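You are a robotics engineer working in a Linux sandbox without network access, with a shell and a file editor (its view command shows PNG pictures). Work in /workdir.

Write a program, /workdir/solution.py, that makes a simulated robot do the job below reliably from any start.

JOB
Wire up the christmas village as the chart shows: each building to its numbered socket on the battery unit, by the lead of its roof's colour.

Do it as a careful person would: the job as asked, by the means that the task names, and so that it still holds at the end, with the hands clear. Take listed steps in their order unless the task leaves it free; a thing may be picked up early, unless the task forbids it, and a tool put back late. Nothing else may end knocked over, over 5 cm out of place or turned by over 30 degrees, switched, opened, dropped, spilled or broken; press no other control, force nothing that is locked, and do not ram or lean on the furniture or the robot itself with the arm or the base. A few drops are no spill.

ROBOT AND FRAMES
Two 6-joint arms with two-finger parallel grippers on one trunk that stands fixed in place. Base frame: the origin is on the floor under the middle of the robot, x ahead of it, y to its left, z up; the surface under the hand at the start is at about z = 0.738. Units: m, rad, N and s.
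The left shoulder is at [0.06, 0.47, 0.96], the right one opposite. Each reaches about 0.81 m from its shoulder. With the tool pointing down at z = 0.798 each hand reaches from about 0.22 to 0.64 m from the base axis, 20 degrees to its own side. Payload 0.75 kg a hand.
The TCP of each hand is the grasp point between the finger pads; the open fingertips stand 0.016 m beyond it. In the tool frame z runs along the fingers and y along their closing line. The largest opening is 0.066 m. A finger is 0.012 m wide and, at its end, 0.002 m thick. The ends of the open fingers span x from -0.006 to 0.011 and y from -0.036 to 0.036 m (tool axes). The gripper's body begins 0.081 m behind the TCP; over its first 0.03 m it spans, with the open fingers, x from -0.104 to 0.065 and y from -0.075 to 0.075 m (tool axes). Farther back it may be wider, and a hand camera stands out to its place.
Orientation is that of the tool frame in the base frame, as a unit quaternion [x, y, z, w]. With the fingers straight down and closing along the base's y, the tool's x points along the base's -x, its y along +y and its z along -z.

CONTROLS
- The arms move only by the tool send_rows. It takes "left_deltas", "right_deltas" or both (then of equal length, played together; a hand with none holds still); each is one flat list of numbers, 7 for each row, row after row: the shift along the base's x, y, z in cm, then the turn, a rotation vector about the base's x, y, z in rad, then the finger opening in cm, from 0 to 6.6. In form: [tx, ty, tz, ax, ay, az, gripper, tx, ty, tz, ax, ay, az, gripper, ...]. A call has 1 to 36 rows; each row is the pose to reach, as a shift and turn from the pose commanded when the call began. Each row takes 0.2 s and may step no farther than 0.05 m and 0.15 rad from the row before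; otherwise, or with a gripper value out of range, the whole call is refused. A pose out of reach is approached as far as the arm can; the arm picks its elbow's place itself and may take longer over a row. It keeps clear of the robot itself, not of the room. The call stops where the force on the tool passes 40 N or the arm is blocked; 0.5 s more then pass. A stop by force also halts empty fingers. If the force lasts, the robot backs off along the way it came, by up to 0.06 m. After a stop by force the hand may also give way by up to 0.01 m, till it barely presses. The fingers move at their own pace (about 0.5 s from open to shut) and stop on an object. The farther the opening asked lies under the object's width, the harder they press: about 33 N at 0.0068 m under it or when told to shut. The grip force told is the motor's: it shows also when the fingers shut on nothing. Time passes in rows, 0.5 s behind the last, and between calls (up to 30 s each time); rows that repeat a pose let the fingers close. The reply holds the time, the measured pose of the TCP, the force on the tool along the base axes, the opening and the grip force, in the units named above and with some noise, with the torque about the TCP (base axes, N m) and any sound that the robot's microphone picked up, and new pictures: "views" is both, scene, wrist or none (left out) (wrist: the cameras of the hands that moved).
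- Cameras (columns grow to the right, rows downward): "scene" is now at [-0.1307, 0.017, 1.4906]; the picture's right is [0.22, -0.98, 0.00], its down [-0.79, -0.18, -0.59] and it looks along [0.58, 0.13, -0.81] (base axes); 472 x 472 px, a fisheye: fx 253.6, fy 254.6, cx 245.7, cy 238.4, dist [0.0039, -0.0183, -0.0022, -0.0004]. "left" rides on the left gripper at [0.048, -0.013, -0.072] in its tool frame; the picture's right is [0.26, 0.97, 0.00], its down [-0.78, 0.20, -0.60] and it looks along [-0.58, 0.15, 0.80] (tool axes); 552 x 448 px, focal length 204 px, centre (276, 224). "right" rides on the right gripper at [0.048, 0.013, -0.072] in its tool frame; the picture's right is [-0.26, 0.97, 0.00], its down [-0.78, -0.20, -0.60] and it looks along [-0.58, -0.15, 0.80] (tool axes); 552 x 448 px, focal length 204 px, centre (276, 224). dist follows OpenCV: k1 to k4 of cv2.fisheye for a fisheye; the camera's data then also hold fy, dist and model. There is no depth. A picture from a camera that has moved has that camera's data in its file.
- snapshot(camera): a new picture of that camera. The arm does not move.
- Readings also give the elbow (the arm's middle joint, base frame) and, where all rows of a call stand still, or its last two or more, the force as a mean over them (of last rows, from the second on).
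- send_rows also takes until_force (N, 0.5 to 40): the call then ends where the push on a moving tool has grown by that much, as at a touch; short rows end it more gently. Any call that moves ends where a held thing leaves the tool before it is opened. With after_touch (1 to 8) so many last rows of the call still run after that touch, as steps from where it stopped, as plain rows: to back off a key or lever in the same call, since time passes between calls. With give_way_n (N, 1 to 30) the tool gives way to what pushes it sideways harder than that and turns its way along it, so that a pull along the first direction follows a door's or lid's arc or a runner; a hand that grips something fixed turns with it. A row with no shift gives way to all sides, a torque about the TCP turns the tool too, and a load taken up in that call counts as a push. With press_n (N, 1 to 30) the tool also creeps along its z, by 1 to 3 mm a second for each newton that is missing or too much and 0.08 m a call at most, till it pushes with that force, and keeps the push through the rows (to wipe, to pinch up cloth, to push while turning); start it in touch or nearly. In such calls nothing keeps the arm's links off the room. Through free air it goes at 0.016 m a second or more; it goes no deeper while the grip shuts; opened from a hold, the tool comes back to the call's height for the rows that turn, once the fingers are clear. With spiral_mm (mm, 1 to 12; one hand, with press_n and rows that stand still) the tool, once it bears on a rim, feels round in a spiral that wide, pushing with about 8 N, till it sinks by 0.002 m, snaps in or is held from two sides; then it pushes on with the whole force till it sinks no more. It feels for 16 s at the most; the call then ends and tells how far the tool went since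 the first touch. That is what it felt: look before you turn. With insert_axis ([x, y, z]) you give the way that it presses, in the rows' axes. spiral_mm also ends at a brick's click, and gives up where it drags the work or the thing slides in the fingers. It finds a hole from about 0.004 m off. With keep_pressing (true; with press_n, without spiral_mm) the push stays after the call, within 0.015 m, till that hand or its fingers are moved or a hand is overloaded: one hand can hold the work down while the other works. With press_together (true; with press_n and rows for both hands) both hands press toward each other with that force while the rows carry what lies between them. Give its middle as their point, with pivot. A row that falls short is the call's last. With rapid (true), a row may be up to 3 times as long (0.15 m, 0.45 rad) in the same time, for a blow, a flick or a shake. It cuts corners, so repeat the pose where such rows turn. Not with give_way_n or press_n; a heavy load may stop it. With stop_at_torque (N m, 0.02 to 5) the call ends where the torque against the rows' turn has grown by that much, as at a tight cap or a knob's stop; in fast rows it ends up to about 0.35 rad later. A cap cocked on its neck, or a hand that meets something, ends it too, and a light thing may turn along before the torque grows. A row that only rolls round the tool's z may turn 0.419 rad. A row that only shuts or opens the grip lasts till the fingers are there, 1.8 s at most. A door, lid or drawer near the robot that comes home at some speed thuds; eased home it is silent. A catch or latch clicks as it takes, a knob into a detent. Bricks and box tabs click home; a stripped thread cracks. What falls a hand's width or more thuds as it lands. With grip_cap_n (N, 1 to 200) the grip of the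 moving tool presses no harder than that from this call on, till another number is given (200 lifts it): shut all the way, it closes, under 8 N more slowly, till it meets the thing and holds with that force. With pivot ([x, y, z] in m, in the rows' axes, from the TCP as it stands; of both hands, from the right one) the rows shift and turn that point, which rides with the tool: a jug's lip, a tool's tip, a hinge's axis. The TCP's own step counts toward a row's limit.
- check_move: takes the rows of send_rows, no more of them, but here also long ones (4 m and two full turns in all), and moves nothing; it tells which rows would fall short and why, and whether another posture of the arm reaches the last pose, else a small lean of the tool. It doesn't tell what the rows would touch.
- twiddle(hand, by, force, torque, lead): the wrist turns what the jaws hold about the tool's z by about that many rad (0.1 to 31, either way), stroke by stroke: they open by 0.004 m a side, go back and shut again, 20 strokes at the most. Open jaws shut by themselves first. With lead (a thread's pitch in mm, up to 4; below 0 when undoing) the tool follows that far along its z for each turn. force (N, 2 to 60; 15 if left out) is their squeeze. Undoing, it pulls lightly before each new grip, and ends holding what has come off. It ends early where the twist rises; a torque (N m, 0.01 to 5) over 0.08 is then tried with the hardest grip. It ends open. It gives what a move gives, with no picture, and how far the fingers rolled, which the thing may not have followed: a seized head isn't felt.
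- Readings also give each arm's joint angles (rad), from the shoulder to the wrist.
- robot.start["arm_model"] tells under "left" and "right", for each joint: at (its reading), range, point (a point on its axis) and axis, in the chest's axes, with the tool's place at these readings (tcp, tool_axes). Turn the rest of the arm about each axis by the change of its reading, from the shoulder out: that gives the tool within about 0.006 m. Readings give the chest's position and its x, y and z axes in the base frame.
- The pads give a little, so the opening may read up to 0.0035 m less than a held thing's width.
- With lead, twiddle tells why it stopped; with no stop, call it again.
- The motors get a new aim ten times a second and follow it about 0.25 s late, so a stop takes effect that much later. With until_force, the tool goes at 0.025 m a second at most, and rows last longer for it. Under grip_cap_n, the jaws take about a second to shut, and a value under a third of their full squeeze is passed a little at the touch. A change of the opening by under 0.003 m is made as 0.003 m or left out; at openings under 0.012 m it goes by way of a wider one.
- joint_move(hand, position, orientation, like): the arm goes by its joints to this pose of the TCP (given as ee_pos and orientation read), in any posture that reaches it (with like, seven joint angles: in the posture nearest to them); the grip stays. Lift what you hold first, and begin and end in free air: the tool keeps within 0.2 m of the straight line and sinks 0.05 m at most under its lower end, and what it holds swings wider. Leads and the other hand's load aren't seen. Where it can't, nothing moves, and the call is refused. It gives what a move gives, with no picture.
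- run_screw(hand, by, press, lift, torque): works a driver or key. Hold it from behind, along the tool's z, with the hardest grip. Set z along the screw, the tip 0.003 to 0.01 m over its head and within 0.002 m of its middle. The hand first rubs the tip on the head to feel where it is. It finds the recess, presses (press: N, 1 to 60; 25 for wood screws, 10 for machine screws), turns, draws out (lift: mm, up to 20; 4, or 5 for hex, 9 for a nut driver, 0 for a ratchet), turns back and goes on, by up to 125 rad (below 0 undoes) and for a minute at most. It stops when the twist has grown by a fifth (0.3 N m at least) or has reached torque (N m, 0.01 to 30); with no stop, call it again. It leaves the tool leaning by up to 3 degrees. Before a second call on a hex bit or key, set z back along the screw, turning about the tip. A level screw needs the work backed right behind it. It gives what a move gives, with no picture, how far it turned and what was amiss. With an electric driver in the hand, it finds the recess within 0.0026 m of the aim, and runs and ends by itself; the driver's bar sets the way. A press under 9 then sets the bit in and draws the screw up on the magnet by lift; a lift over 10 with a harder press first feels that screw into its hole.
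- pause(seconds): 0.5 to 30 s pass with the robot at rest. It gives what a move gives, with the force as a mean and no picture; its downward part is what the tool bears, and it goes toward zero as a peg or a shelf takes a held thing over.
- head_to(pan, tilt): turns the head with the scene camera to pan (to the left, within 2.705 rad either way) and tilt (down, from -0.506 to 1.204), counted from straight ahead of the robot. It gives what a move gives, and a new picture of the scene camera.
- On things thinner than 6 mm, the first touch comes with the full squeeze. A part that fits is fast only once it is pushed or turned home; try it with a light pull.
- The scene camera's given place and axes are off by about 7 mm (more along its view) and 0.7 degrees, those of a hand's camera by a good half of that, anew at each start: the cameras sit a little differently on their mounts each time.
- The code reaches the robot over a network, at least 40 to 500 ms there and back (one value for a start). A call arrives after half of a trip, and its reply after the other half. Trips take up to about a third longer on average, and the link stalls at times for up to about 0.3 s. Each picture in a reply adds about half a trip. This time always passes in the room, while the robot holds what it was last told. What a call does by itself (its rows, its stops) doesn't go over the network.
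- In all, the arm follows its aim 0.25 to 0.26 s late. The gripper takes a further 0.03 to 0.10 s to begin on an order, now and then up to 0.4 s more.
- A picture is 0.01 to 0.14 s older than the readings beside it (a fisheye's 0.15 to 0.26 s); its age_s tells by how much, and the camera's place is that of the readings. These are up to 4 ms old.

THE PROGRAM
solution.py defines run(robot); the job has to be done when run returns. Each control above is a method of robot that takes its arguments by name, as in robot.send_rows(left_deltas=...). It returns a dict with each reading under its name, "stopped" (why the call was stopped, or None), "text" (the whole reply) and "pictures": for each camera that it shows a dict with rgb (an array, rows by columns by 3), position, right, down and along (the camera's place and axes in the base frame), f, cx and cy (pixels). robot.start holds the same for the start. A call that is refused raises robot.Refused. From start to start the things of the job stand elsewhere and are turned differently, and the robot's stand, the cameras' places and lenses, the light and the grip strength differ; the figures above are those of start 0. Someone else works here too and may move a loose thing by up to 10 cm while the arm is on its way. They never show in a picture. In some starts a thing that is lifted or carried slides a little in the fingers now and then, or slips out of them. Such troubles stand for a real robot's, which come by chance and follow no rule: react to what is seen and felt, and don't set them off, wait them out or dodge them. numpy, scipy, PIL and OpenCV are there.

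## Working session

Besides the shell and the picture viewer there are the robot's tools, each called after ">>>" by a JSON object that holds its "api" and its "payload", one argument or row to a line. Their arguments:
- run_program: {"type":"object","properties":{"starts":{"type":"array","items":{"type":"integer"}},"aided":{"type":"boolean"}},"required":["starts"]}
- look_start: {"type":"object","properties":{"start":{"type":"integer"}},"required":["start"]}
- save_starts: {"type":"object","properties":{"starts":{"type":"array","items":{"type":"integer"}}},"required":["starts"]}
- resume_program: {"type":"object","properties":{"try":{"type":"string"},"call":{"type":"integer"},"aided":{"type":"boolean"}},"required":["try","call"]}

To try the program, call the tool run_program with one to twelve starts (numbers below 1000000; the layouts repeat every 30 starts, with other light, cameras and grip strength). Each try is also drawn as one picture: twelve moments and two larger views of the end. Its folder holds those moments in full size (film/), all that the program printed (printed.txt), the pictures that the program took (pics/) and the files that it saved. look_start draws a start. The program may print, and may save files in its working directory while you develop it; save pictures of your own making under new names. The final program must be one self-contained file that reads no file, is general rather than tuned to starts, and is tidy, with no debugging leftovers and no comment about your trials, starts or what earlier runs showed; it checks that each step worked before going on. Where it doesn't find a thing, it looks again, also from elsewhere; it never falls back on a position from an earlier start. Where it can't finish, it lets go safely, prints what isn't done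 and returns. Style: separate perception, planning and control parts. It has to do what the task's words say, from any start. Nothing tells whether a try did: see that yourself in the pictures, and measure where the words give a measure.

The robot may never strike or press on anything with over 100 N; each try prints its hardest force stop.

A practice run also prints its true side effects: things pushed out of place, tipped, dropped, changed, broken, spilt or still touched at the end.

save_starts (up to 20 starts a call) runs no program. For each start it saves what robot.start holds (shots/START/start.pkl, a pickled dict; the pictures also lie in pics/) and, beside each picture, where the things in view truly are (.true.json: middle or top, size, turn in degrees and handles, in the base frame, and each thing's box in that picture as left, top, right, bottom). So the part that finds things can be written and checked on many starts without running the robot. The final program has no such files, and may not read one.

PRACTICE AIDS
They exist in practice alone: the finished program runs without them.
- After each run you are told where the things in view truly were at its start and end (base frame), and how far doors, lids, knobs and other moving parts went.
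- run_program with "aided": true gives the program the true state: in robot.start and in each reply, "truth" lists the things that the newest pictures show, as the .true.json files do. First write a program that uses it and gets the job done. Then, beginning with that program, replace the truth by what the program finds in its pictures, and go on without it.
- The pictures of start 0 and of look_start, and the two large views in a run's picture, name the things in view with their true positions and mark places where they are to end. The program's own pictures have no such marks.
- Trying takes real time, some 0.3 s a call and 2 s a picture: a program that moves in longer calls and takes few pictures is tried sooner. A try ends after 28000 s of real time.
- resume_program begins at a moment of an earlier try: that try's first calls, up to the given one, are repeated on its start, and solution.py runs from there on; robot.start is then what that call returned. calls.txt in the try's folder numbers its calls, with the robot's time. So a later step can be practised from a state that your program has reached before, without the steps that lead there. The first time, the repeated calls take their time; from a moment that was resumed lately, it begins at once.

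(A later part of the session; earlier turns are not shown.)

>>> {"api": "run_program", "payload": {
  "starts": [231,233,234,235,236,238,239,260,374,259,255,251]
}}

```text
start 231: the program ran to its end; ended at 1140 s after 699 calls; force stops 0; side effects: none; picture: runs/064_start231/film.png
truly, at the start (base frame, m): red lead middle [0.32, 0.358, 0.738]; red plug middle [0.287, 0.202, 0.742], turned 174.0 degrees; red plug middle [0.322, 0.199, 0.742], turned 180.0 degrees; blue lead middle [0.369, 0.24, 0.738]; blue plug middle [0.343, 0.1, 0.742], turned 171.0 degrees; blue plug middle [0.38, 0.096, 0.742], turned -177.0 degrees; yellow lead middle [0.531, 0.368, 0.738]; yellow plug middle [0.481, 0.233, 0.742], turned 167.0 degrees; yellow plug middle [0.517, 0.225, 0.742], turned 167.0 degrees; green lead middle [0.417, -0.261, 0.741]; green plug middle [0.342, -0.143, 0.742], turned 24.0 degrees; green plug middle [0.376, -0.128, 0.742], turned 24.0 degrees; orange lead middle [0.388, -0.334, 0.738]; orange plug middle [0.405, -0.191, 0.742], turned -14.0 degrees; orange plug middle [0.441, -0.2, 0.742], turned -14.0 degrees; purple lead middle [0.501, -0.371, 0.738]
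truly, at the end (base frame, m): red lead middle [0.513, 0.232, 0.787]; red plug middle [0.478, 0.03, 0.785], turned 71.0 degrees; red plug middle [0.612, 0.362, 0.767], turned 100.0 degrees; blue lead middle [0.514, 0.237, 0.778]; blue plug middle [0.492, 0.109, 0.785], turned 74.0 degrees; blue plug middle [0.585, 0.237, 0.767], turned 90.0 degrees; yellow lead middle [0.516, 0.083, 0.805]; yellow plug middle [0.464, -0.049, 0.785], turned 23.0 degrees; yellow plug middle [0.574, 0.096, 0.767], turned 61.0 degrees; green lead middle [0.549, -0.08, 0.8]; green plug middle [0.485, 0.069, 0.785], turned 137.0 degrees; green plug middle [0.608, -0.077, 0.768], turned 84.0 degrees; orange lead middle [0.504, -0.172, 0.771]; orange plug middle [0.588, -0.212, 0.767], turned 84.0 degrees; orange plug middle [0.457, -0.089, 0.785], turned 62.0 degrees; purple lead middle [0.491, -0.215, 0.771]
12 of 12 plugs are home in their sockets.

start 233: the program ran to its end; ended at 2748 s after 1356 calls; force stops 0; side effects: none; picture: runs/064_start233/film.png
truly, at the start (base frame, m): red lead middle [0.334, 0.209, 0.751]; red plug middle [0.278, 0.061, 0.755], turned 166.0 degrees; red plug middle [0.315, 0.052, 0.755], turned 166.0 degrees; blue lead middle [0.411, 0.28, 0.751]; blue plug middle [0.392, 0.138, 0.755], turned -180.0 degrees; blue plug middle [0.431, 0.138, 0.755], turned -180.0 degrees; yellow lead middle [0.495, 0.255, 0.751]; yellow plug middle [0.487, 0.114, 0.755], turned 176.0 degrees; yellow plug middle [0.523, 0.112, 0.755], turned 176.0 degrees; green lead middle [0.298, -0.375, 0.751]; green plug middle [0.293, -0.231, 0.755], turned -5.0 degrees; green plug middle [0.33, -0.235, 0.755], turned -5.0 degrees; orange lead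 middle [0.497, -0.451, 0.752]; orange plug middle [0.424, -0.322, 0.755], turned 24.0 degrees; orange plug middle [0.458, -0.32, 0.755], turned 18.0 degrees; purple lead middle [0.531, -0.472, 0.752]
truly, at the end (base frame, m): red lead middle [0.476, 0.047, 0.815]; red plug middle [0.557, 0.288, 0.782], turned 110.0 degrees; red plug middle [0.458, -0.17, 0.795], turned -130.0 degrees; blue lead middle [0.492, 0.148, 0.785]; blue plug middle [0.434, 0.018, 0.799], turned 56.0 degrees; blue plug middle [0.579, 0.161, 0.781], turned 89.0 degrees; yellow lead middle [0.473, 0.0, 0.816]; yellow plug middle [0.457, -0.14, 0.799], turned 84.0 degrees; yellow plug middle [0.535, 0.014, 0.782], turned 54.0 degrees; green lead middle [0.498, -0.15, 0.816]; green plug middle [0.44, -0.022, 0.799], turned 148.0 degrees; green plug middle [0.578, -0.142, 0.781], turned 85.0 degrees; orange lead middle [0.548, -0.326, 0.801]; orange plug middle [0.463, -0.181, 0.799], turned 110.0 degrees; orange plug middle [0.605, -0.275, 0.781], turned 60.0 degrees; purple lead middle [0.551, -0.26, 0.785]
Not done: the red lead at the battery unit (the fingers did not get the red plug alone).
11 of 12 plugs are home in their sockets.

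start 234: the program ran to its end; ended at 1644 s after 829 calls; force stops 0; side effects: none; picture: runs/064_start234/film.png
truly, at the start (base frame, m): red lead middle [0.426, 0.205, 0.738]; red plug middle [0.329, 0.078, 0.741], turned 150.0 degrees; red plug middle [0.362, 0.061, 0.741], turned 147.0 degrees; blue lead middle [0.387, 0.191, 0.737]; blue plug middle [0.404, 0.049, 0.741], turned -165.0 degrees; blue plug middle [0.442, 0.058, 0.741], turned -166.0 degrees; yellow lead middle [0.532, 0.236, 0.737]; yellow plug middle [0.492, 0.097, 0.741], turned 171.0 degrees; yellow plug middle [0.529, 0.092, 0.741], turned 171.0 degrees; green lead middle [0.334, -0.326, 0.737]; green plug middle [0.298, -0.187, 0.741], turned 24.0 degrees; orange lead middle [0.358, -0.449, 0.738]; orange plug middle [0.362, -0.301, 0.741], turned -9.0 degrees; orange plug middle [0.402, -0.317, 0.741], turned -3.0 degrees; purple lead middle [0.484, -0.473, 0.737]; purple plug middle [0.483, -0.314, 0.741], turned -7.0 degrees
truly, at the end (base frame, m): red lead middle [0.536, 0.062, 0.79]; red plug middle [0.447, -0.112, 0.785], turned 11.0 degrees; red plug middle [0.613, 0.229, 0.766], turned 91.0 degrees; blue lead middle [0.502, 0.094, 0.778]; blue plug middle [0.437, -0.033, 0.784], turned 73.0 degrees; blue plug middle [0.597, 0.08, 0.766], turned 95.0 degrees; yellow lead middle [0.517, -0.048, 0.793]; yellow plug middle [0.456, -0.192, 0.784], turned -59.0 degrees; yellow plug middle [0.54, -0.005, 0.769], turned 91.0 degrees; green lead middle [0.472, -0.213, 0.8]; green plug middle [0.442, -0.073, 0.785], turned 115.0 degrees; green plug middle [0.572, -0.226, 0.767], turned 51.0 degrees; orange lead middle [0.502, -0.366, 0.784]; orange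 plug middle [0.461, -0.232, 0.784], turned 109.0 degrees; purple lead middle [0.504, -0.355, 0.762]; purple plug middle [0.452, -0.152, 0.784], turned 86.0 degrees
12 of 12 plugs are home in their sockets.

start 235: the program ran to its end; ended at 1167 s after 676 calls; force stops 0; side effects: none; picture: runs/064_start235/film.png
truly, at the start (base frame, m): red lead middle [0.388, 0.139, 0.747]; red plug middle [0.356, -0.018, 0.75], turned -179.0 degrees; red plug middle [0.393, -0.017, 0.75], turned -179.0 degrees; blue lead middle [0.433, 0.204, 0.746]; blue plug middle [0.357, 0.082, 0.75], turned 156.0 degrees; blue plug middle [0.392, 0.066, 0.75], turned 156.0 degrees; yellow lead middle [0.534, 0.306, 0.746]; yellow plug middle [0.506, 0.165, 0.75], turned 176.0 degrees; yellow plug middle [0.542, 0.162, 0.75], turned 176.0 degrees; green lead middle [0.312, -0.334, 0.746]; green plug middle [0.342, -0.197, 0.75], turned -18.0 degrees; green plug middle [0.377, -0.208, 0.75], turned -18.0 degrees; orange lead middle [0.361, -0.418, 0.746]; orange plug middle [0.359, -0.274, 0.75], turned -7.0 degrees; orange plug middle [0.397, -0.278, 0.75], turned -7.0 degrees; purple lead middle [0.481, -0.378, 0.746]
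truly, at the end (base frame, m): red lead middle [0.556, 0.159, 0.787]; red plug middle [0.481, -0.034, 0.793], turned 93.0 degrees; blue lead middle [0.556, 0.166, 0.794]; blue plug middle [0.49, 0.045, 0.794], turned 75.0 degrees; blue plug middle [0.632, 0.135, 0.775], turned 85.0 degrees; yellow lead middle [0.563, -0.002, 0.795]; yellow plug middle [0.471, -0.114, 0.793], turned -2.0 degrees; yellow plug middle [0.603, 0.006, 0.775], turned 56.0 degrees; green lead middle [0.518, -0.144, 0.81]; green plug middle [0.485, 0.006, 0.795], turned 126.0 degrees; green plug middle [0.598, -0.141, 0.775], turned 80.0 degrees; orange lead middle [0.505, -0.239, 0.786]; orange plug middle [0.466, -0.153, 0.793], turned 119.0 degrees; orange plug middle [0.593, -0.307, 0.775], turned 75.0 degrees; purple lead middle [0.508, -0.287, 0.782]; purple plug middle [0.476, -0.074, 0.793], turned 92.0 degrees
12 of 12 plugs are home in their sockets.

start 236: the program ran to its end; ended at 1833 s after 1054 calls; force stops 0; side effects: none; picture: runs/064_start236/film.png
truly, at the start (base frame, m): red lead middle [0.274, 0.364, 0.743]; red plug middle [0.29, 0.206, 0.754], turned -166.0 degrees; red plug middle [0.327, 0.215, 0.754], turned -166.0 degrees; blue lead middle [0.464, 0.372, 0.75]; blue plug middle [0.431, 0.232, 0.754], turned 174.0 degrees; blue plug middle [0.47, 0.228, 0.754], turned 174.0 degrees; yellow lead middle [0.523, 0.349, 0.75]; yellow plug middle [0.503, 0.206, 0.754], turned 180.0 degrees; yellow plug middle [0.54, 0.205, 0.754], turned 180.0 degrees; green lead middle [0.377, -0.34, 0.751]; green plug middle [0.301, -0.217, 0.754], turned 24.0 degrees; green plug middle [0.336, -0.202, 0.754], turned 25.0 degrees; orange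 lead middle [0.236, -0.185, 0.713]; orange plug middle [0.29, -0.064, 0.754], turned -43.0 degrees; orange plug middle [0.32, -0.09, 0.754], turned -40.0 degrees; purple lead middle [0.422, -0.32, 0.751]
truly, at the end (base frame, m): red lead middle [0.504, 0.239, 0.794]; red plug middle [0.469, 0.034, 0.798], turned 97.0 degrees; blue lead middle [0.519, 0.235, 0.793]; blue plug middle [0.459, 0.113, 0.798], turned 80.0 degrees; blue plug middle [0.589, 0.234, 0.78], turned 102.0 degrees; yellow lead middle [0.551, 0.088, 0.783]; yellow plug middle [0.48, -0.046, 0.798], turned 30.0 degrees; green lead middle [0.52, -0.037, 0.795]; green plug middle [0.464, 0.073, 0.798], turned 91.0 degrees; green plug middle [0.587, -0.02, 0.754], turned -17.0 degrees; orange lead middle [0.513, -0.215, 0.784]; orange plug middle [0.485, -0.085, 0.798], turned 96.0 degrees; purple lead middle [0.548, -0.133, 0.788]; purple plug middle [0.474, -0.006, 0.798], turned 105.0 degrees
Not done: the green lead at the building (the fingers did not get the green plug alone).
11 of 12 plugs are home in their sockets.

start 238: the program ran to its end; ended at 1264 s after 636 calls; force stops 0; side effects: none; picture: runs/064_start238/film.png
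truly, at the start (base frame, m): red lead middle [0.376, 0.36, 0.751]; red plug middle [0.358, 0.202, 0.755], turned -180.0 degrees; red plug middle [0.396, 0.202, 0.755], turned -180.0 degrees; blue lead middle [0.476, 0.314, 0.752]; blue plug middle [0.429, 0.172, 0.755], turned 168.0 degrees; blue plug middle [0.471, 0.177, 0.755], turned 176.0 degrees; yellow lead middle [0.523, 0.291, 0.751]; yellow plug middle [0.516, 0.147, 0.755], turned -176.0 degrees; yellow plug middle [0.553, 0.15, 0.755], turned -176.0 degrees; green lead middle [0.308, -0.357, 0.751]; green plug middle [0.273, -0.217, 0.755], turned 7.0 degrees; green plug middle [0.31, -0.212, 0.755], turned 7.0 degrees; orange lead middle [0.357, -0.25, 0.751]; orange plug middle [0.342, -0.107, 0.755], turned -2.0 degrees; orange plug middle [0.38, -0.108, 0.755], turned -2.0 degrees; purple lead middle [0.506, -0.423, 0.751]
truly, at the end (base frame, m): red lead middle [0.533, 0.181, 0.799]; red plug middle [0.486, -0.017, 0.798], turned 77.0 degrees; red plug middle [0.641, 0.304, 0.78], turned 101.0 degrees; blue lead middle [0.546, 0.189, 0.795]; blue plug middle [0.498, 0.062, 0.798], turned 59.0 degrees; blue plug middle [0.61, 0.178, 0.78], turned 84.0 degrees; yellow lead middle [0.522, 0.033, 0.823]; yellow plug middle [0.475, -0.096, 0.799], turned 17.0 degrees; yellow plug middle [0.606, 0.035, 0.78], turned 69.0 degrees; green lead middle [0.523, -0.116, 0.827]; green plug middle [0.493, 0.023, 0.798], turned 99.0 degrees; orange lead middle [0.51, -0.271, 0.796]; orange plug middle [0.47, -0.136, 0.798], turned 87.0 degrees; orange plug middle [0.6, -0.259, 0.78], turned 77.0 degrees; purple lead middle [0.5, -0.262, 0.783]; purple plug middle [0.481, -0.056, 0.798], turned 94.0 degrees
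12 of 12 plugs are home in their sockets.

start 239: the program ran to its end; ended at 1224 s after 654 calls; force stops 0; side effects: none; picture: runs/064_start239/film.png
truly, at the start (base frame, m): red lead middle [0.381, 0.272, 0.748]; red plug middle [0.306, 0.132, 0.751], turned 159.0 degrees; red plug middle [0.341, 0.118, 0.751], turned 159.0 degrees; blue lead middle [0.42, 0.375, 0.749]; blue plug middle [0.381, 0.24, 0.751], turned 168.0 degrees; blue plug middle [0.419, 0.228, 0.751], turned 171.0 degrees; yellow lead middle [0.485, 0.415, 0.747]; yellow plug middle [0.453, 0.274, 0.751], turned 175.0 degrees; yellow plug middle [0.489, 0.27, 0.751], turned 175.0 degrees; green lead middle [0.353, -0.27, 0.747]; green plug middle [0.322, -0.129, 0.751], turned 6.0 degrees; green plug middle [0.359, -0.126, 0.751], turned 5.0 degrees; orange lead middle [0.367, -0.16, 0.749]; orange plug middle [0.281, -0.049, 0.751], turned 32.0 degrees; orange plug middle [0.314, -0.029, 0.751], turned 32.0 degrees; purple lead middle [0.488, -0.292, 0.747]
truly, at the end (base frame, m): red lead middle [0.508, 0.267, 0.802]; blue lead middle [0.502, 0.263, 0.792]; yellow lead middle [0.49, 0.122, 0.823]; yellow plug middle [0.58, 0.126, 0.777], turned 116.0 degrees; green lead middle [0.517, -0.03, 0.799]; green plug middle [0.582, -0.021, 0.777], turned 112.0 degrees; orange lead middle [0.517, -0.112, 0.786]; orange plug middle [0.572, -0.141, 0.777], turned -70.0 degrees; purple lead middle [0.562, -0.15, 0.774]; purple plug middle [0.665, -0.273, 0.778], turned 140.0 degrees; model bakery middle [0.633, 0.429, 0.801], turned -92.0 degrees
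12 of 12 plugs are home in their sockets.

start 260: the program ran to its end; ended at 1551 s after 991 calls; force stops 0; side effects: none; picture: runs/064_start260/film.png
truly, at the start (base frame, m): red lead middle [0.425, 0.209, 0.744]; red plug middle [0.325, 0.084, 0.747], turned 150.0 degrees; red plug middle [0.359, 0.066, 0.747], turned 148.0 degrees; blue lead middle [0.414, 0.298, 0.744]; blue plug middle [0.391, 0.154, 0.748], turned 175.0 degrees; blue plug middle [0.431, 0.155, 0.747], turned 175.0 degrees; yellow lead middle [0.487, 0.282, 0.744]; yellow plug middle [0.486, 0.138, 0.747], turned -174.0 degrees; yellow plug middle [0.523, 0.143, 0.747], turned -173.0 degrees; green lead middle [0.286, -0.284, 0.742]; green plug middle [0.347, -0.153, 0.747], turned -33.0 degrees; green plug middle [0.378, -0.174, 0.747], turned -33.0 degrees; orange lead middle [0.402, -0.39, 0.743]; orange plug middle [0.418, -0.247, 0.747], turned -14.0 degrees; orange plug middle [0.455, -0.256, 0.747], turned -14.0 degrees; purple lead middle [0.503, -0.434, 0.743]
truly, at the end (base frame, m): red lead middle [0.531, 0.151, 0.823]; red plug middle [0.487, -0.006, 0.791], turned -92.0 degrees; blue lead middle [0.47, 0.21, 0.782]; blue plug middle [0.496, 0.075, 0.791], turned 43.0 degrees; blue plug middle [0.526, 0.234, 0.773], turned 69.0 degrees; yellow lead middle [0.527, 0.059, 0.801]; yellow plug middle [0.477, -0.084, 0.792], turned 30.0 degrees; yellow plug middle [0.597, 0.047, 0.773], turned 74.0 degrees; green lead middle [0.517, -0.113, 0.817]; green plug middle [0.491, 0.035, 0.791], turned 111.0 degrees; green plug middle [0.612, -0.112, 0.774], turned 105.0 degrees; orange lead middle [0.522, -0.268, 0.788]; orange plug middle [0.472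, -0.124, 0.791], turned 123.0 degrees; orange plug middle [0.609, -0.279, 0.774], turned 88.0 degrees; purple lead middle [0.53, -0.262, 0.775]; purple plug middle [0.481, -0.045, 0.791], turned 97.0 degrees
12 of 12 plugs are home in their sockets.

start 374: the program ran to its end; ended at 1495 s after 843 calls; force stops 0; side effects: none; picture: runs/064_start374/film.png
truly, at the start (base frame, m): red lead middle [0.217, 0.283, 0.709]; red plug middle [0.296, 0.158, 0.745], turned -138.0 degrees; red plug middle [0.324, 0.183, 0.745], turned -136.0 degrees; blue lead middle [0.41, 0.427, 0.741]; blue plug middle [0.401, 0.282, 0.745], turned -176.0 degrees; blue plug middle [0.439, 0.288, 0.745], turned -170.0 degrees; yellow lead middle [0.46, 0.423, 0.741]; yellow plug middle [0.475, 0.28, 0.745], turned -175.0 degrees; yellow plug middle [0.51, 0.288, 0.745], turned -165.0 degrees; green lead middle [0.294, -0.154, 0.741]; green plug middle [0.294, -0.01, 0.745], turned -7.0 degrees; green plug middle [0.331, -0.015, 0.745], turned -7.0 degrees; orange lead middle [0.483, -0.27, 0.741]; orange plug middle [0.422, -0.143, 0.745], turned 15.0 degrees; orange plug middle [0.456, -0.126, 0.745], turned 15.0 degrees; purple lead middle [0.512, -0.256, 0.741]
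truly, at the end (base frame, m): red lead middle [0.513, 0.3, 0.784]; red plug middle [0.457, 0.104, 0.788], turned 111.0 degrees; red plug middle [0.592, 0.437, 0.771], turned 19.0 degrees; blue lead middle [0.533, 0.291, 0.79]; blue plug middle [0.581, 0.3, 0.771], turned 89.0 degrees; blue plug middle [0.431, 0.18, 0.788], turned -133.0 degrees; yellow lead middle [0.519, 0.163, 0.81]; yellow plug middle [0.483, 0.029, 0.788], turned 47.0 degrees; yellow plug middle [0.596, 0.182, 0.77], turned 100.0 degrees; green lead middle [0.519, 0.019, 0.815]; green plug middle [0.444, 0.142, 0.788], turned -177.0 degrees; green plug middle [0.608, 0.048, 0.77], turned 33.0 degrees; orange lead middle [0.556, -0.146, 0.794]; orange plug middle [0.496, -0.01, 0.788], turned 142.0 degrees; orange plug middle [0.596, -0.111, 0.77], turned 86.0 degrees; purple lead middle [0.551, -0.094, 0.784]
12 of 12 plugs are home in their sockets.

start 259: the program ran to its end; ended at 1359 s after 752 calls; force stops 0; side effects: none; picture: runs/064_start259/film.png
truly, at the start (base frame, m): red lead middle [0.276, 0.247, 0.747]; red plug middle [0.267, 0.089, 0.751], turned -177.0 degrees; red plug middle [0.305, 0.091, 0.751], turned -176.0 degrees; blue lead middle [0.337, 0.319, 0.747]; blue plug middle [0.34, 0.175, 0.751], turned -171.0 degrees; blue plug middle [0.378, 0.181, 0.751], turned -171.0 degrees; yellow lead middle [0.45, 0.281, 0.747]; yellow plug middle [0.43, 0.138, 0.751], turned 179.0 degrees; yellow plug middle [0.466, 0.138, 0.751], turned 179.0 degrees; green lead middle [0.32, -0.275, 0.748]; green plug middle [0.284, -0.135, 0.751], turned 23.0 degrees; orange lead middle [0.382, -0.362, 0.749]; orange plug middle [0.314, -0.222, 0.751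], turned 22.0 degrees; orange plug middle [0.353, -0.236, 0.751], turned 19.0 degrees; purple lead middle [0.396, -0.399, 0.748]; purple plug middle [0.406, -0.239, 0.751], turned -12.0 degrees
truly, at the end (base frame, m): red lead middle [0.441, 0.197, 0.796]; red plug middle [0.395, -0.007, 0.796], turned 94.0 degrees; red plug middle [0.559, 0.33, 0.776], turned 109.0 degrees; blue lead middle [0.449, 0.198, 0.791]; blue plug middle [0.394, 0.073, 0.794], turned 71.0 degrees; blue plug middle [0.521, 0.179, 0.777], turned 98.0 degrees; yellow lead middle [0.474, 0.032, 0.799]; yellow plug middle [0.397, -0.087, 0.794], turned 30.0 degrees; yellow plug middle [0.53, 0.027, 0.776], turned 86.0 degrees; green lead middle [0.423, -0.023, 0.797]; green plug middle [0.517, -0.116, 0.776], turned 96.0 degrees; green plug middle [0.394, 0.033, 0.794], turned 16.0 degrees; orange lead middle [0.424, -0.156, 0.805]; orange plug middle [0.398, -0.126, 0.795], turned 115.0 degrees; purple lead middle [0.39, -0.106, 0.799]; purple plug middle [0.397, -0.047, 0.794], turned 111.0 degrees
12 of 12 plugs are home in their sockets.

start 255: the program ran to its end; ended at 1565 s after 918 calls; force stops 0; side effects: none; picture: runs/064_start255/film.png
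truly, at the start (base frame, m): red lead middle [0.388, 0.23, 0.746]; red plug middle [0.343, 0.077, 0.749], turned 172.0 degrees; red plug middle [0.38, 0.071, 0.749], turned 177.0 degrees; blue lead middle [0.426, 0.218, 0.745]; blue plug middle [0.426, 0.075, 0.749], turned -179.0 degrees; blue plug middle [0.463, 0.079, 0.749], turned -173.0 degrees; yellow lead middle [0.523, 0.261, 0.745]; yellow plug middle [0.499, 0.119, 0.749], turned 178.0 degrees; yellow plug middle [0.536, 0.118, 0.749], turned 178.0 degrees; green lead middle [0.313, -0.431, 0.745]; green plug middle [0.34, -0.289, 0.749], turned -18.0 degrees; green plug middle [0.375, -0.3, 0.749], turned -18.0 degrees; orange lead middle [0.403, -0.302, 0.746]; orange plug middle [0.337, -0.178, 0.749], turned 23.0 degrees; orange plug middle [0.372, -0.163, 0.749], turned 23.0 degrees; purple lead middle [0.454, -0.454, 0.745]
truly, at the end (base frame, m): red lead middle [0.522, 0.109, 0.794]; red plug middle [0.472, -0.096, 0.793], turned 72.0 degrees; red plug middle [0.629, 0.248, 0.775], turned 110.0 degrees; blue lead middle [0.539, 0.111, 0.788]; blue plug middle [0.48, -0.016, 0.793], turned 60.0 degrees; blue plug middle [0.623, 0.113, 0.775], turned 83.0 degrees; yellow lead middle [0.5, -0.062, 0.8]; yellow plug middle [0.467, -0.175, 0.793], turned -118.0 degrees; yellow plug middle [0.602, -0.012, 0.774], turned 49.0 degrees; green lead middle [0.533, -0.181, 0.799]; green plug middle [0.476, -0.056, 0.793], turned 104.0 degrees; green plug middle [0.573, -0.176, 0.775], turned 106.0 degrees; orange lead middle [0.551, -0.268, 0.788]; orange plug middle [0.463, -0.215, 0.793], turned -50.0 degrees; purple lead middle [0.482, -0.349, 0.778]; purple plug middle [0.47, -0.136, 0.793],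 turned 83.0 degrees
12 of 12 plugs are home in their sockets.

start 251: the program ran to its end; ended at 2899 s after 1688 calls; force stops 0; side effects: none; picture: runs/064_start251/film.png
truly, at the start (base frame, m): red lead middle [0.318, 0.346, 0.74]; red plug middle [0.286, 0.191, 0.744], turned 175.0 degrees; red plug middle [0.323, 0.187, 0.743], turned 175.0 degrees; blue lead middle [0.435, 0.382, 0.74]; blue plug middle [0.389, 0.245, 0.743], turned 169.0 degrees; blue plug middle [0.426, 0.238, 0.743], turned 169.0 degrees; yellow lead middle [0.513, 0.385, 0.74]; yellow plug middle [0.504, 0.245, 0.743], turned 173.0 degrees; yellow plug middle [0.54, 0.241, 0.743], turned 173.0 degrees; green lead middle [0.305, -0.165, 0.74]; green plug middle [0.248, -0.033, 0.743], turned 16.0 degrees; green plug middle [0.284, -0.023, 0.743], turned 16.0 degrees; orange lead middle [0.231, -0.241, 0.74]; orange plug middle [0.247, -0.098, 0.743], turned -14.0 degrees; orange plug middle [0.284, -0.107, 0.744], turned -16.0 degrees; purple lead middle [0.419, -0.298, 0.74]
truly, at the end (base frame, m): red lead middle [0.472, 0.255, 0.787]; red plug middle [0.425, 0.07, 0.787], turned 81.0 degrees; red plug middle [0.582, 0.349, 0.77], turned 110.0 degrees; blue lead middle [0.508, 0.263, 0.779]; blue plug middle [0.436, 0.149, 0.788], turned 66.0 degrees; blue plug middle [0.584, 0.225, 0.769], turned 99.0 degrees; yellow lead middle [0.476, 0.11, 0.811]; yellow plug middle [0.414, -0.009, 0.787], turned -30.0 degrees; yellow plug middle [0.544, 0.108, 0.769], turned 102.0 degrees; green lead middle [0.47, -0.042, 0.783]; green plug middle [0.431, 0.109, 0.787], turned 125.0 degrees; green plug middle [0.521, -0.042, 0.771], turned 113.0 degrees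; orange lead middle [0.465, -0.152, 0.765]; orange plug middle [0.517, -0.181, 0.769], turned 71.0 degrees; orange plug middle [0.442, -0.167, 0.758], turned 155.0 degrees; purple lead middle [0.438, -0.173, 0.77]
Not done: the orange lead at the battery unit (no loose orange plug was found).
11 of 12 plugs are home in their sockets.
```

```bash
cd /workdir; ls; ls runs | tail -20; md5sum solution.py; wc -l src/*; cat dev/sheet.py
```

```text
dev
pics
runs
shots
solution.py
src
start0
062_start218
062_start219
062_start220
062_start227
062_start228
062_start230
062_start344
063_start230
064_start231
064_start233
064_start234
064_start235
064_start236
064_start238
064_start239
064_start251
064_start255
064_start259
064_start260
064_start374
0b92499adf64bb929a0fb554e8c25d86  solution.py
    18 src/00_header.py
   162 src/10_geometry.py
   174 src/20_model.py
   209 src/30_cameras.py
   108 src/32_unit.py
    84 src/33_buildings.py
   184 src/34_plugs.py
    54 src/34z_cords.py
    65 src/35_sockets.py
   134 src/40_planning.py
   254 src/42_grasps.py
   173 src/50_control.py
   346 src/55_handling.py
   224 src/58_survey.py
   109 src/60_job.py
  2298 total
"""sheet.py RUN first last [step] : contact sheet of pics (indices into the sorted list)"""
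import glob,sys
from PIL import Image,ImageDraw
r=sys.argv[1];fs=sorted(glob.glob(f'/workdir/runs/{r}/pics/*.png'),key=lambda f:int(f.split('/')[-1].split('_')[0]))
a,b=int(sys.argv[2]),int(sys.argv[3]) or None;cols=int(sys.argv[4]) if len(sys.argv)>4 else 8
fs=fs[a:b];w=1920//cols;h=w*3//4
M=Image.new('RGB',(1920,h*((len(fs)+cols-1)//cols)))
for i,f in enumerate(fs):
    im=Image.open(f).convert('RGB').crop((96,30,456,300)).resize((w,h),Image.LANCZOS)
    ImageDraw.Draw(im).text((3,3),f.split('/')[-1][:-4],fill=(255,255,0));M.paste(im,(i%cols*w,i//cols*h))
M.save('/workdir/dev/v/a.png')
```

```bash
cd /workdir; for s in 233 236 251; do echo == $s; cat runs/064_start$s/printed.txt; ls runs/064_start$s; ls runs/064_start$s/pics | wc -l; done
```

```text
== 233
Not done: the red lead at the battery unit (the fingers did not get the red plug alone).
11 of 12 plugs are home in their sockets.
calls.txt
film
film.png
pics
printed.txt
solution.py
638
== 236
Not done: the green lead at the building (the fingers did not get the green plug alone).
11 of 12 plugs are home in their sockets.
calls.txt
film
film.png
pics
printed.txt
solution.py
436
== 251
Not done: the orange lead at the battery unit (no loose orange plug was found).
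11 of 12 plugs are home in their sockets.
calls.txt
film
film.png
pics
printed.txt
solution.py
794
```

```bash
cd /workdir/src; cat 60_job.py 58_survey.py
```

```text
# ----------------------------------------------------------------------------
# The job
# ----------------------------------------------------------------------------

MOST_FAILURES, MOST_FAILURES_IN_ALL = 6, 16         # for one end, and for the whole job


class Job:
    def __init__(self, robot):
        self.village = Village()
        self.arms = {name: Arm(robot, name) for name in SIDE}
        self.hands = {name: Hand(arm, self.village) for name, arm in self.arms.items()}
        self.survey = Survey(robot, self.hands, self.village)
        self.troubles = {}                  # what last went wrong at each end

    def run(self):
        try:
            self.survey.first_look()
            self.wire_up()
            if self.survey.check_connections():
                self.wire_up()
        except Setback as setback:
            print(f"Stopped: {setback}.")
        finally:
            self.clear_hands()
        KEEP("scene", View(self.survey.robot.snapshot(camera="scene")["pictures"]["scene"]))
        self.report()

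    def wire_up(self):
        """Make all connections; one that has failed three times waits for the others."""
        order, failures = working_order(self.village), Counter()
        while sum(failures.values()) < MOST_FAILURES_IN_ALL:
            pending = [end for end in order if end not in self.village.seated and failures[end] < MOST_FAILURES]
            if not pending:
                return
            end = next_end(sorted(pending, key=lambda end: failures[end] // 3), self.village, self.arms.values())
            try:
                self.connect(end, warily=failures[end] > 0)
            except Setback as setback:
                NOTE("SETBACK", end, setback)
                failures[end] += 1
                self.troubles[end] = str(setback)
                for hand in self.hands.values():
                    hand.recover()
            for hand in self.hands.values():
                hand.planner.tried.clear()
            KEEP("scene", View(self.survey.robot.snapshot(camera="scene")["pictures"]["scene"]))

    def connect(self, end, warily):
        """Take a plug and put it in; one that no hand can take for that is first laid otherwise."""
        if warily:
            self.survey.look_again(end)
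        socket, laid = self.village.socket(end), None
        takers = [hand for hand in self.hands.values() if hand.planner.difficulty(end) < np.inf]
        for _ in range(3 if takers else 0):
            plugs = inner_first(self.survey.find_lead(end.colour, warily and not laid), socket)
            if laid:
                plugs.sort(key=lambda plug: np.linalg.norm(plug.middle - laid.middle))
            for plug in plugs:
                hand = self.village.lying(plug) and self.take(plug, partial(PlugPlanner.grasps_for, socket=socket))
                if hand:
                    return hand.plug_in(end)
                if laid := self.lay_otherwise(plug, takers, warily):
                    break
            else:
                break
        raise Setback("the plug or its socket is out of reach")

    def lay_otherwise(self, plug, takers, if_need_be):
        """Move a plug, if need be also from against a wall; gives it about as it lies then, or None."""
        hand = self.take(plug, partial(PlugPlanner.grasps, grasps=MOVING_GRASPS))
        if not hand and if_need_be:
            if self.village.lying(plug) and self.take(plug, PlugPlanner.pinches, Hand.draw_out):
                return plug
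            hand = self.take(plug, PlugPlanner.wall_grasps)
        return hand and hand.lay(hand if hand in takers else takers[0])

    def take(self, plug, options, action=Hand.pick):
        """Take a plug by the best option that the hands' planners offer; gives the hand that did, or None."""
        choices = [(hand, option) for hand in self.hands.values() for option in options(hand.planner, plug)]
        if not choices:
            return None
        hand, option = min(choices, key=lambda choice: choice[1].cost)
        plug.score = 0.0
        action(self.survey.use(hand), plug, option)
        return hand

    def clear_hands(self):
        for hand, _ in product(self.hands.values(), range(2)):
            try:
                if hand.held:
                    hand.recover()
                hand.park()
            except Setback:
                hand.recover()

    def report(self):
        village = self.village
        for end in (End(colour, at_unit) for colour, at_unit in product(COLOURS, (False, True))):
            if end not in village.seated:
                why = self.troubles.get(end, "not begun" if end.colour in village.buildings else "no building found")
                print(f"Not done: the {end} ({why}).")
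            elif end in village.unsnapped:
                print(f"Not done: the {end} (the plug stands in its socket, but has not snapped home).")
        print(f"{len(village.seated - village.unsnapped)} of {2 * SOCKETS} plugs are home in their sockets.")


def run(robot):
    Job(robot).run()
# ----------------------------------------------------------------------------
# Control: looking round
# ----------------------------------------------------------------------------

# Where to look first for leads: ahead of the battery unit, and out to either side of it.
LEAD_PLACES = [(0.03, 0.19), (-0.11, 0.17), (-0.12, 0.03), (-0.1, 0.31), (-0.22, 0.17)]
UNIT_MARKINGS = np.array(list(product((-0.05, 0.02), np.linspace(-0.125, 0.125, 6), [0])))     # their outline


def spread_about(middle, half_x, half_y, half_z=0.0):
    return middle + np.array(list(product((-1, 0, 1), repeat=3))) * [half_x, half_y, half_z]


class Survey:
    """Takes the cameras to the things and keeps the picture of the village up to date."""

    def __init__(self, robot, hands, village):
        self.robot, self.hands, self.village = robot, hands, village
        self.sightings, self.buildings_seen = [], []

    def use(self, hand):
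        """Only one arm is over the table at a time."""
        for other in self.hands.values():
            if other is not hand:
                other.park()
        return hand

    def look_at(self, points, directions, distances, hand=None):
        """A view of the points by this hand, else by the nearer one if it can; None if there is none."""
        nearer_first = sorted(self.hands.values(), key=lambda hand: -SIDE[hand.arm.hand] * points[:, 1].mean()
                              - (0 if hand.parked else 0.1))
        for hand in [hand] if hand else nearer_first:
            with suppress(Setback):
                if view := self.use(hand).look_at(points, directions, distances):
                    return view
        return None

    def first_look(self):
        village = self.village
        self.find_unit()
        for name in ("right", "left"):
            hand = self.use(self.hands[name])
            self.calibrate(hand)
            for aside in (0.36, 0.2, 0.02):
                self.look_for_buildings(village.unit.p + [0.15, SIDE[name] * aside, 0], hand)
        for ahead, aside in product((0.2, 0.1, 0.28), (0.44, 0.28, 0.1, -0.1, -0.28, -0.44)):
            if len({seen.colour for seen in self.buildings_seen}) < len(COLOURS):
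                self.look_for_buildings(village.unit.p + [ahead, aside, 0])
        marks = self.fit()
        for colour in {seen.colour for seen in self.buildings_seen}:
            yaw = np.median([seen.frame.yaw for seen in self.buildings_seen if seen.colour == colour])
            village.buildings[colour] = Pose.level(marks[colour], yaw)
        village.face = np.median([unit_face(sighting.view, village.unit) for sighting in self.sightings
                                  if sighting.height == UNIT_HEIGHT], 0)
        if not village.buildings:
            raise Setback("no building was found")
        self.read_chart()
        for side, (ahead, aside) in product((1, -1), LEAD_PLACES):
            colours = [colour for colour in village.buildings if village.side(colour) == side]
            if any(len(village.plugs(colour, SURE)) < 2 for colour in colours):
                self.look_for_plugs(village.unit.p + [ahead, side * aside, 0])
        NOTE("survey", village.table, village.unit.p, {c: f.p for c, f in village.buildings.items()}, village.chart)

    def find_unit(self):
        self.use(None)
        for pan, tilt in ((0.0, 0.9), (0.4, 0.8), (-0.4, 0.8)):
            self.robot.head_to(pan=pan, tilt=tilt)
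            view = View(self.robot.snapshot(camera="scene")["pictures"]["scene"])
            KEEP("scene", view)
            self.village.unit = find_unit_roughly(view, self.village.table)
            if self.village.unit:
                return
        raise Setback("the battery unit was not found")

    def calibrate(self, hand):
        """Look at the unit's markings from many sides, to learn the errors of an arm and its camera."""
        corners, sightings = self.village.unit.to_world(UNIT_MARKINGS), []
        for distances in ((0.17, 0.22, 0.28), (0.25, 0.32)):
            postures = hand.planner.viewpoints(corners, looking_down(range(0, 360, 30), (42, 58, 75)), distances, True)
            for posture in varied(postures, hand.arm.posture, 11):
                with suppress(Setback):
                    hand.go(posture)
                    view = hand.arm.look()
                    KEEP("cal", view)
                    sightings += filter(None, [sight_unit(view, self.village.unit)])
            if len(sightings) >= 7:
                break
        if len(sightings) < 4:
            raise Setback(f"the {hand.arm.hand} camera can't make out the battery unit")
        hand.arm.calibration.white = np.median([white_of_marks(sighting) for sighting in sightings], 0)
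        self.sightings += sightings
        self.fit()

    def fit(self):
        self.village.table, marks = adjust(self.sightings, self.village.table)
        self.village.unit = unit_from_marks(marks)
        return marks

    def buildings_about(self, place, hand=None):
        place = np.r_[place[:2], self.village.table + BASE_HEIGHT]
        view = self.look_at(spread_about(place + [0.01, 0, 0.03], 0.07, 0.15, 0.03),
                            looking_down((-30, -15, 0, 15, 30), (50, 60)), (0.28, 0.33), hand)
        KEEP("houses", view)
        return [seen for seen in (find_buildings(view, place, 0.15, 0.3) if view else [])
                if np.linalg.norm(seen.frame.p - view.camera.p) < 0.45]

    def look_for_buildings(self, place, hand=None):
        found = self.buildings_about(place, hand)
        if found:
            view = found[0].view
            self.buildings_seen += found
            self.sightings.append(Sighting(view, [seen.colour for seen in found], BASE_HEIGHT,
                                           np.array([seen.frame.p for seen in found])))
            view.calibration.white = np.median([seen.white for seen in self.buildings_seen
                                                if seen.view.calibration is view.calibration], 0)

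    def look_down_on(self, place):
        return self.look_at(spread_about(np.r_[place[:2], self.village.table], 0.05, 0.05),
                            looking_down(range(0, 360, 60), (75,)) + [-UP], (0.21, 0.26))

    def unit_about(self, frame):
        view = self.look_at(frame.to_world(UNIT_MARKINGS), looking_down(range(0, 360, 30), (58, 75)), (0.25, 0.31))
        NOTE("UNIT", view and (f := locate_unit(view, self.village.face, frame, 0.12, 0.6)) and np.round((f.to_world(socket_places()) - frame.to_world(socket_places()))[[0, 5], :2] * 1e3).tolist())
        return view and locate_unit(view, self.village.face, frame, 0.12, 0.6)

    def look_again(self, end):
        """Make sure of the places of the battery unit and of an end's building, which may have been moved."""
        village, sockets = self.village, socket_places()
        found = self.unit_about(village.unit)
        if found and np.abs(found.to_world(sockets) - village.unit.to_world(sockets)).max() > NOTABLE_SHIFT:
            village.unit = self.unit_about(found) or village.unit
        for seen in [] if end.at_unit else self.buildings_about(village.socket(end).p):
            if seen.colour == end.colour and np.linalg.norm(seen.frame.p - village.socket(end).p) > NOTABLE_SHIFT:
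                NOTE("MOVED", end, seen.frame.p - village.socket(end).p)
                village.buildings[end.colour] = seen.frame

    def check_connections(self):
        """Look at all the sockets once more; gives the ends whose plugs have come out."""
        village, unseen, empty = self.village, set(self.village.seated), set()
        for end in sorted(unseen, key=lambda end: -village.socket(end).p[1]):
            view = end in unseen and self.look_at(spread_about(village.socket(end).p, 0.03, 0.1, 0.02),
                                                  looking_down((-30, 0, 30), (55, 65)), (0.27, 0.31))
            for other in list(unseen) if view else []:
                hole = village.socket(other).p
                if in_plain_sight(view, hole):
                    unseen.remove(other)
                    if shows_empty(view, hole) and not plug_stands_in(view, hole, other.colour):
                        empty.add(other)
            KEEP("check", view or None)
        NOTE("CHECK", [str(end) for end in empty], len(unseen))
        village.seated -= empty
        village.unsnapped -= empty
        return empty

    def read_chart(self):
        village = self.village
        middle = np.mean([frame.p for frame in village.buildings.values()], 0) + [0.24, 0, 0.13]
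        for aside, up, hand in product((0, 0.15, -0.15), (0, 0.06), self.hands.values()):
            view = self.look_at(spread_about(middle + [0, aside, up], 0.02, 0.2, 0.12),
                                looking_down((-20, 0, 20), (30, 38)), (0.42, 0.48), hand)
            KEEP("chart", view)
            village.chart = view and read_chart(view, middle + [0, aside, 0])
            if village.chart:
                return
        raise Setback("the chart could not be read")

    def look_for_plugs(self, place, colour=None):
        """Look down on a place, for this colour also under cords; plugs that no longer show are marked as gone."""
        village = self.village
        view = self.look_down_on(place)
        if view is None:
            return []
        found = find_plugs(view, village)
        if colour and not any(plug.colour == colour and plug.score > SURE for plug in found):
            found += [replace(plug, score=min(plug.score, SURE))
                      for plug in find_plugs(unveiled(view, colour), village) if plug.colour == colour]
        KEEP("leads", view, found=found)
        NOTE(" plugs at", place[:2], [(plug.colour, round(plug.score, 2)) for plug in found])
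        for plug in village.loose:
            if in_plain_sight(view, plug.middle):
                plug.score = 0.0
        former, cords = village.cords, cords_below(view, village.table)
        village.cords = np.vstack([former[~in_plain_sight(view, former)], cords[in_plain_sight(view, cords)]])
        fair = [plug for plug in found if plug.score > 2 * LIKELY]
        village.loose = fair + [plug for plug in village.loose if not any(
            other.colour == plug.colour and (not plug.score or np.linalg.norm(other.middle - plug.middle) < 0.025)
            for other in fair)]
        return found

    def inspect(self, plug):
        """Look from three sides at what seems to be a plug; gives it as it lies or hangs, or None."""
        points, views = spread_about(plug.middle + 0.02 * unit(plug.seen_from - plug.middle), 0.035, 0.035, 0.03), []
        for azimuth in (0, 120, 240):
            directions = looking_down((azimuth - 25, azimuth, azimuth + 25), (64, 72))
            views += filter(None, [self.look_at(points, directions, (0.18, 0.22, 0.26))])
            KEEP("inspect", views[-1] if views else None, plug=plug)
        if len(views) < 2:
            return None
        found = plug_in_space(views, plug)
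        NOTE("INSPECT", len(views), plug.middle, found)
        if found.score > LIKELY and all(block.distance(found.middle) > 0.004 for block in self.village.uprights()):
            return self.village.lying(found) or found
        return None

    def find_lead(self, colour, warily):
        """The loose plugs of a colour: looked for where they last were, then all over the table."""
        village, refuted = self.village, []
        known = village.plugs(colour)
        likely = known[0].middle if known else village.unit.p + [-0.06, 0.18 * village.side(colour), 0]
        grid = [village.unit.p + [x, y, 0] for x, y in product((-0.13, 0.03, 0.13), np.arange(-0.45, 0.46, 0.15))]
        places, doubtful = [likely] + sorted(grid, key=lambda place: np.linalg.norm(place - likely)), []
        for count, place in enumerate(places, 1):
            plugs = [plug for plug in self.look_for_plugs(place, colour) if plug.colour == colour]
            if not warily and any(plug.score > SURE for plug in plugs):
                return [plug for plug in plugs if plug.score > SURE]
            doubtful = sorted(doubtful + [replace(plug) for plug in plugs], key=lambda plug: plug.score)
            worth_a_look = FAINT if count in (8, 15, len(places)) else 2 * LIKELY
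            while doubtful and doubtful[-1].score > worth_a_look and len(refuted) < count:
                plug = doubtful.pop()
                if all(np.linalg.norm(plug.middle - other) > 0.015 for other in refuted):
                    if found := self.inspect(plug):
                        return [found]
                    refuted.append(plug.middle)
        raise Setback(f"no loose {colour} plug was found")
```

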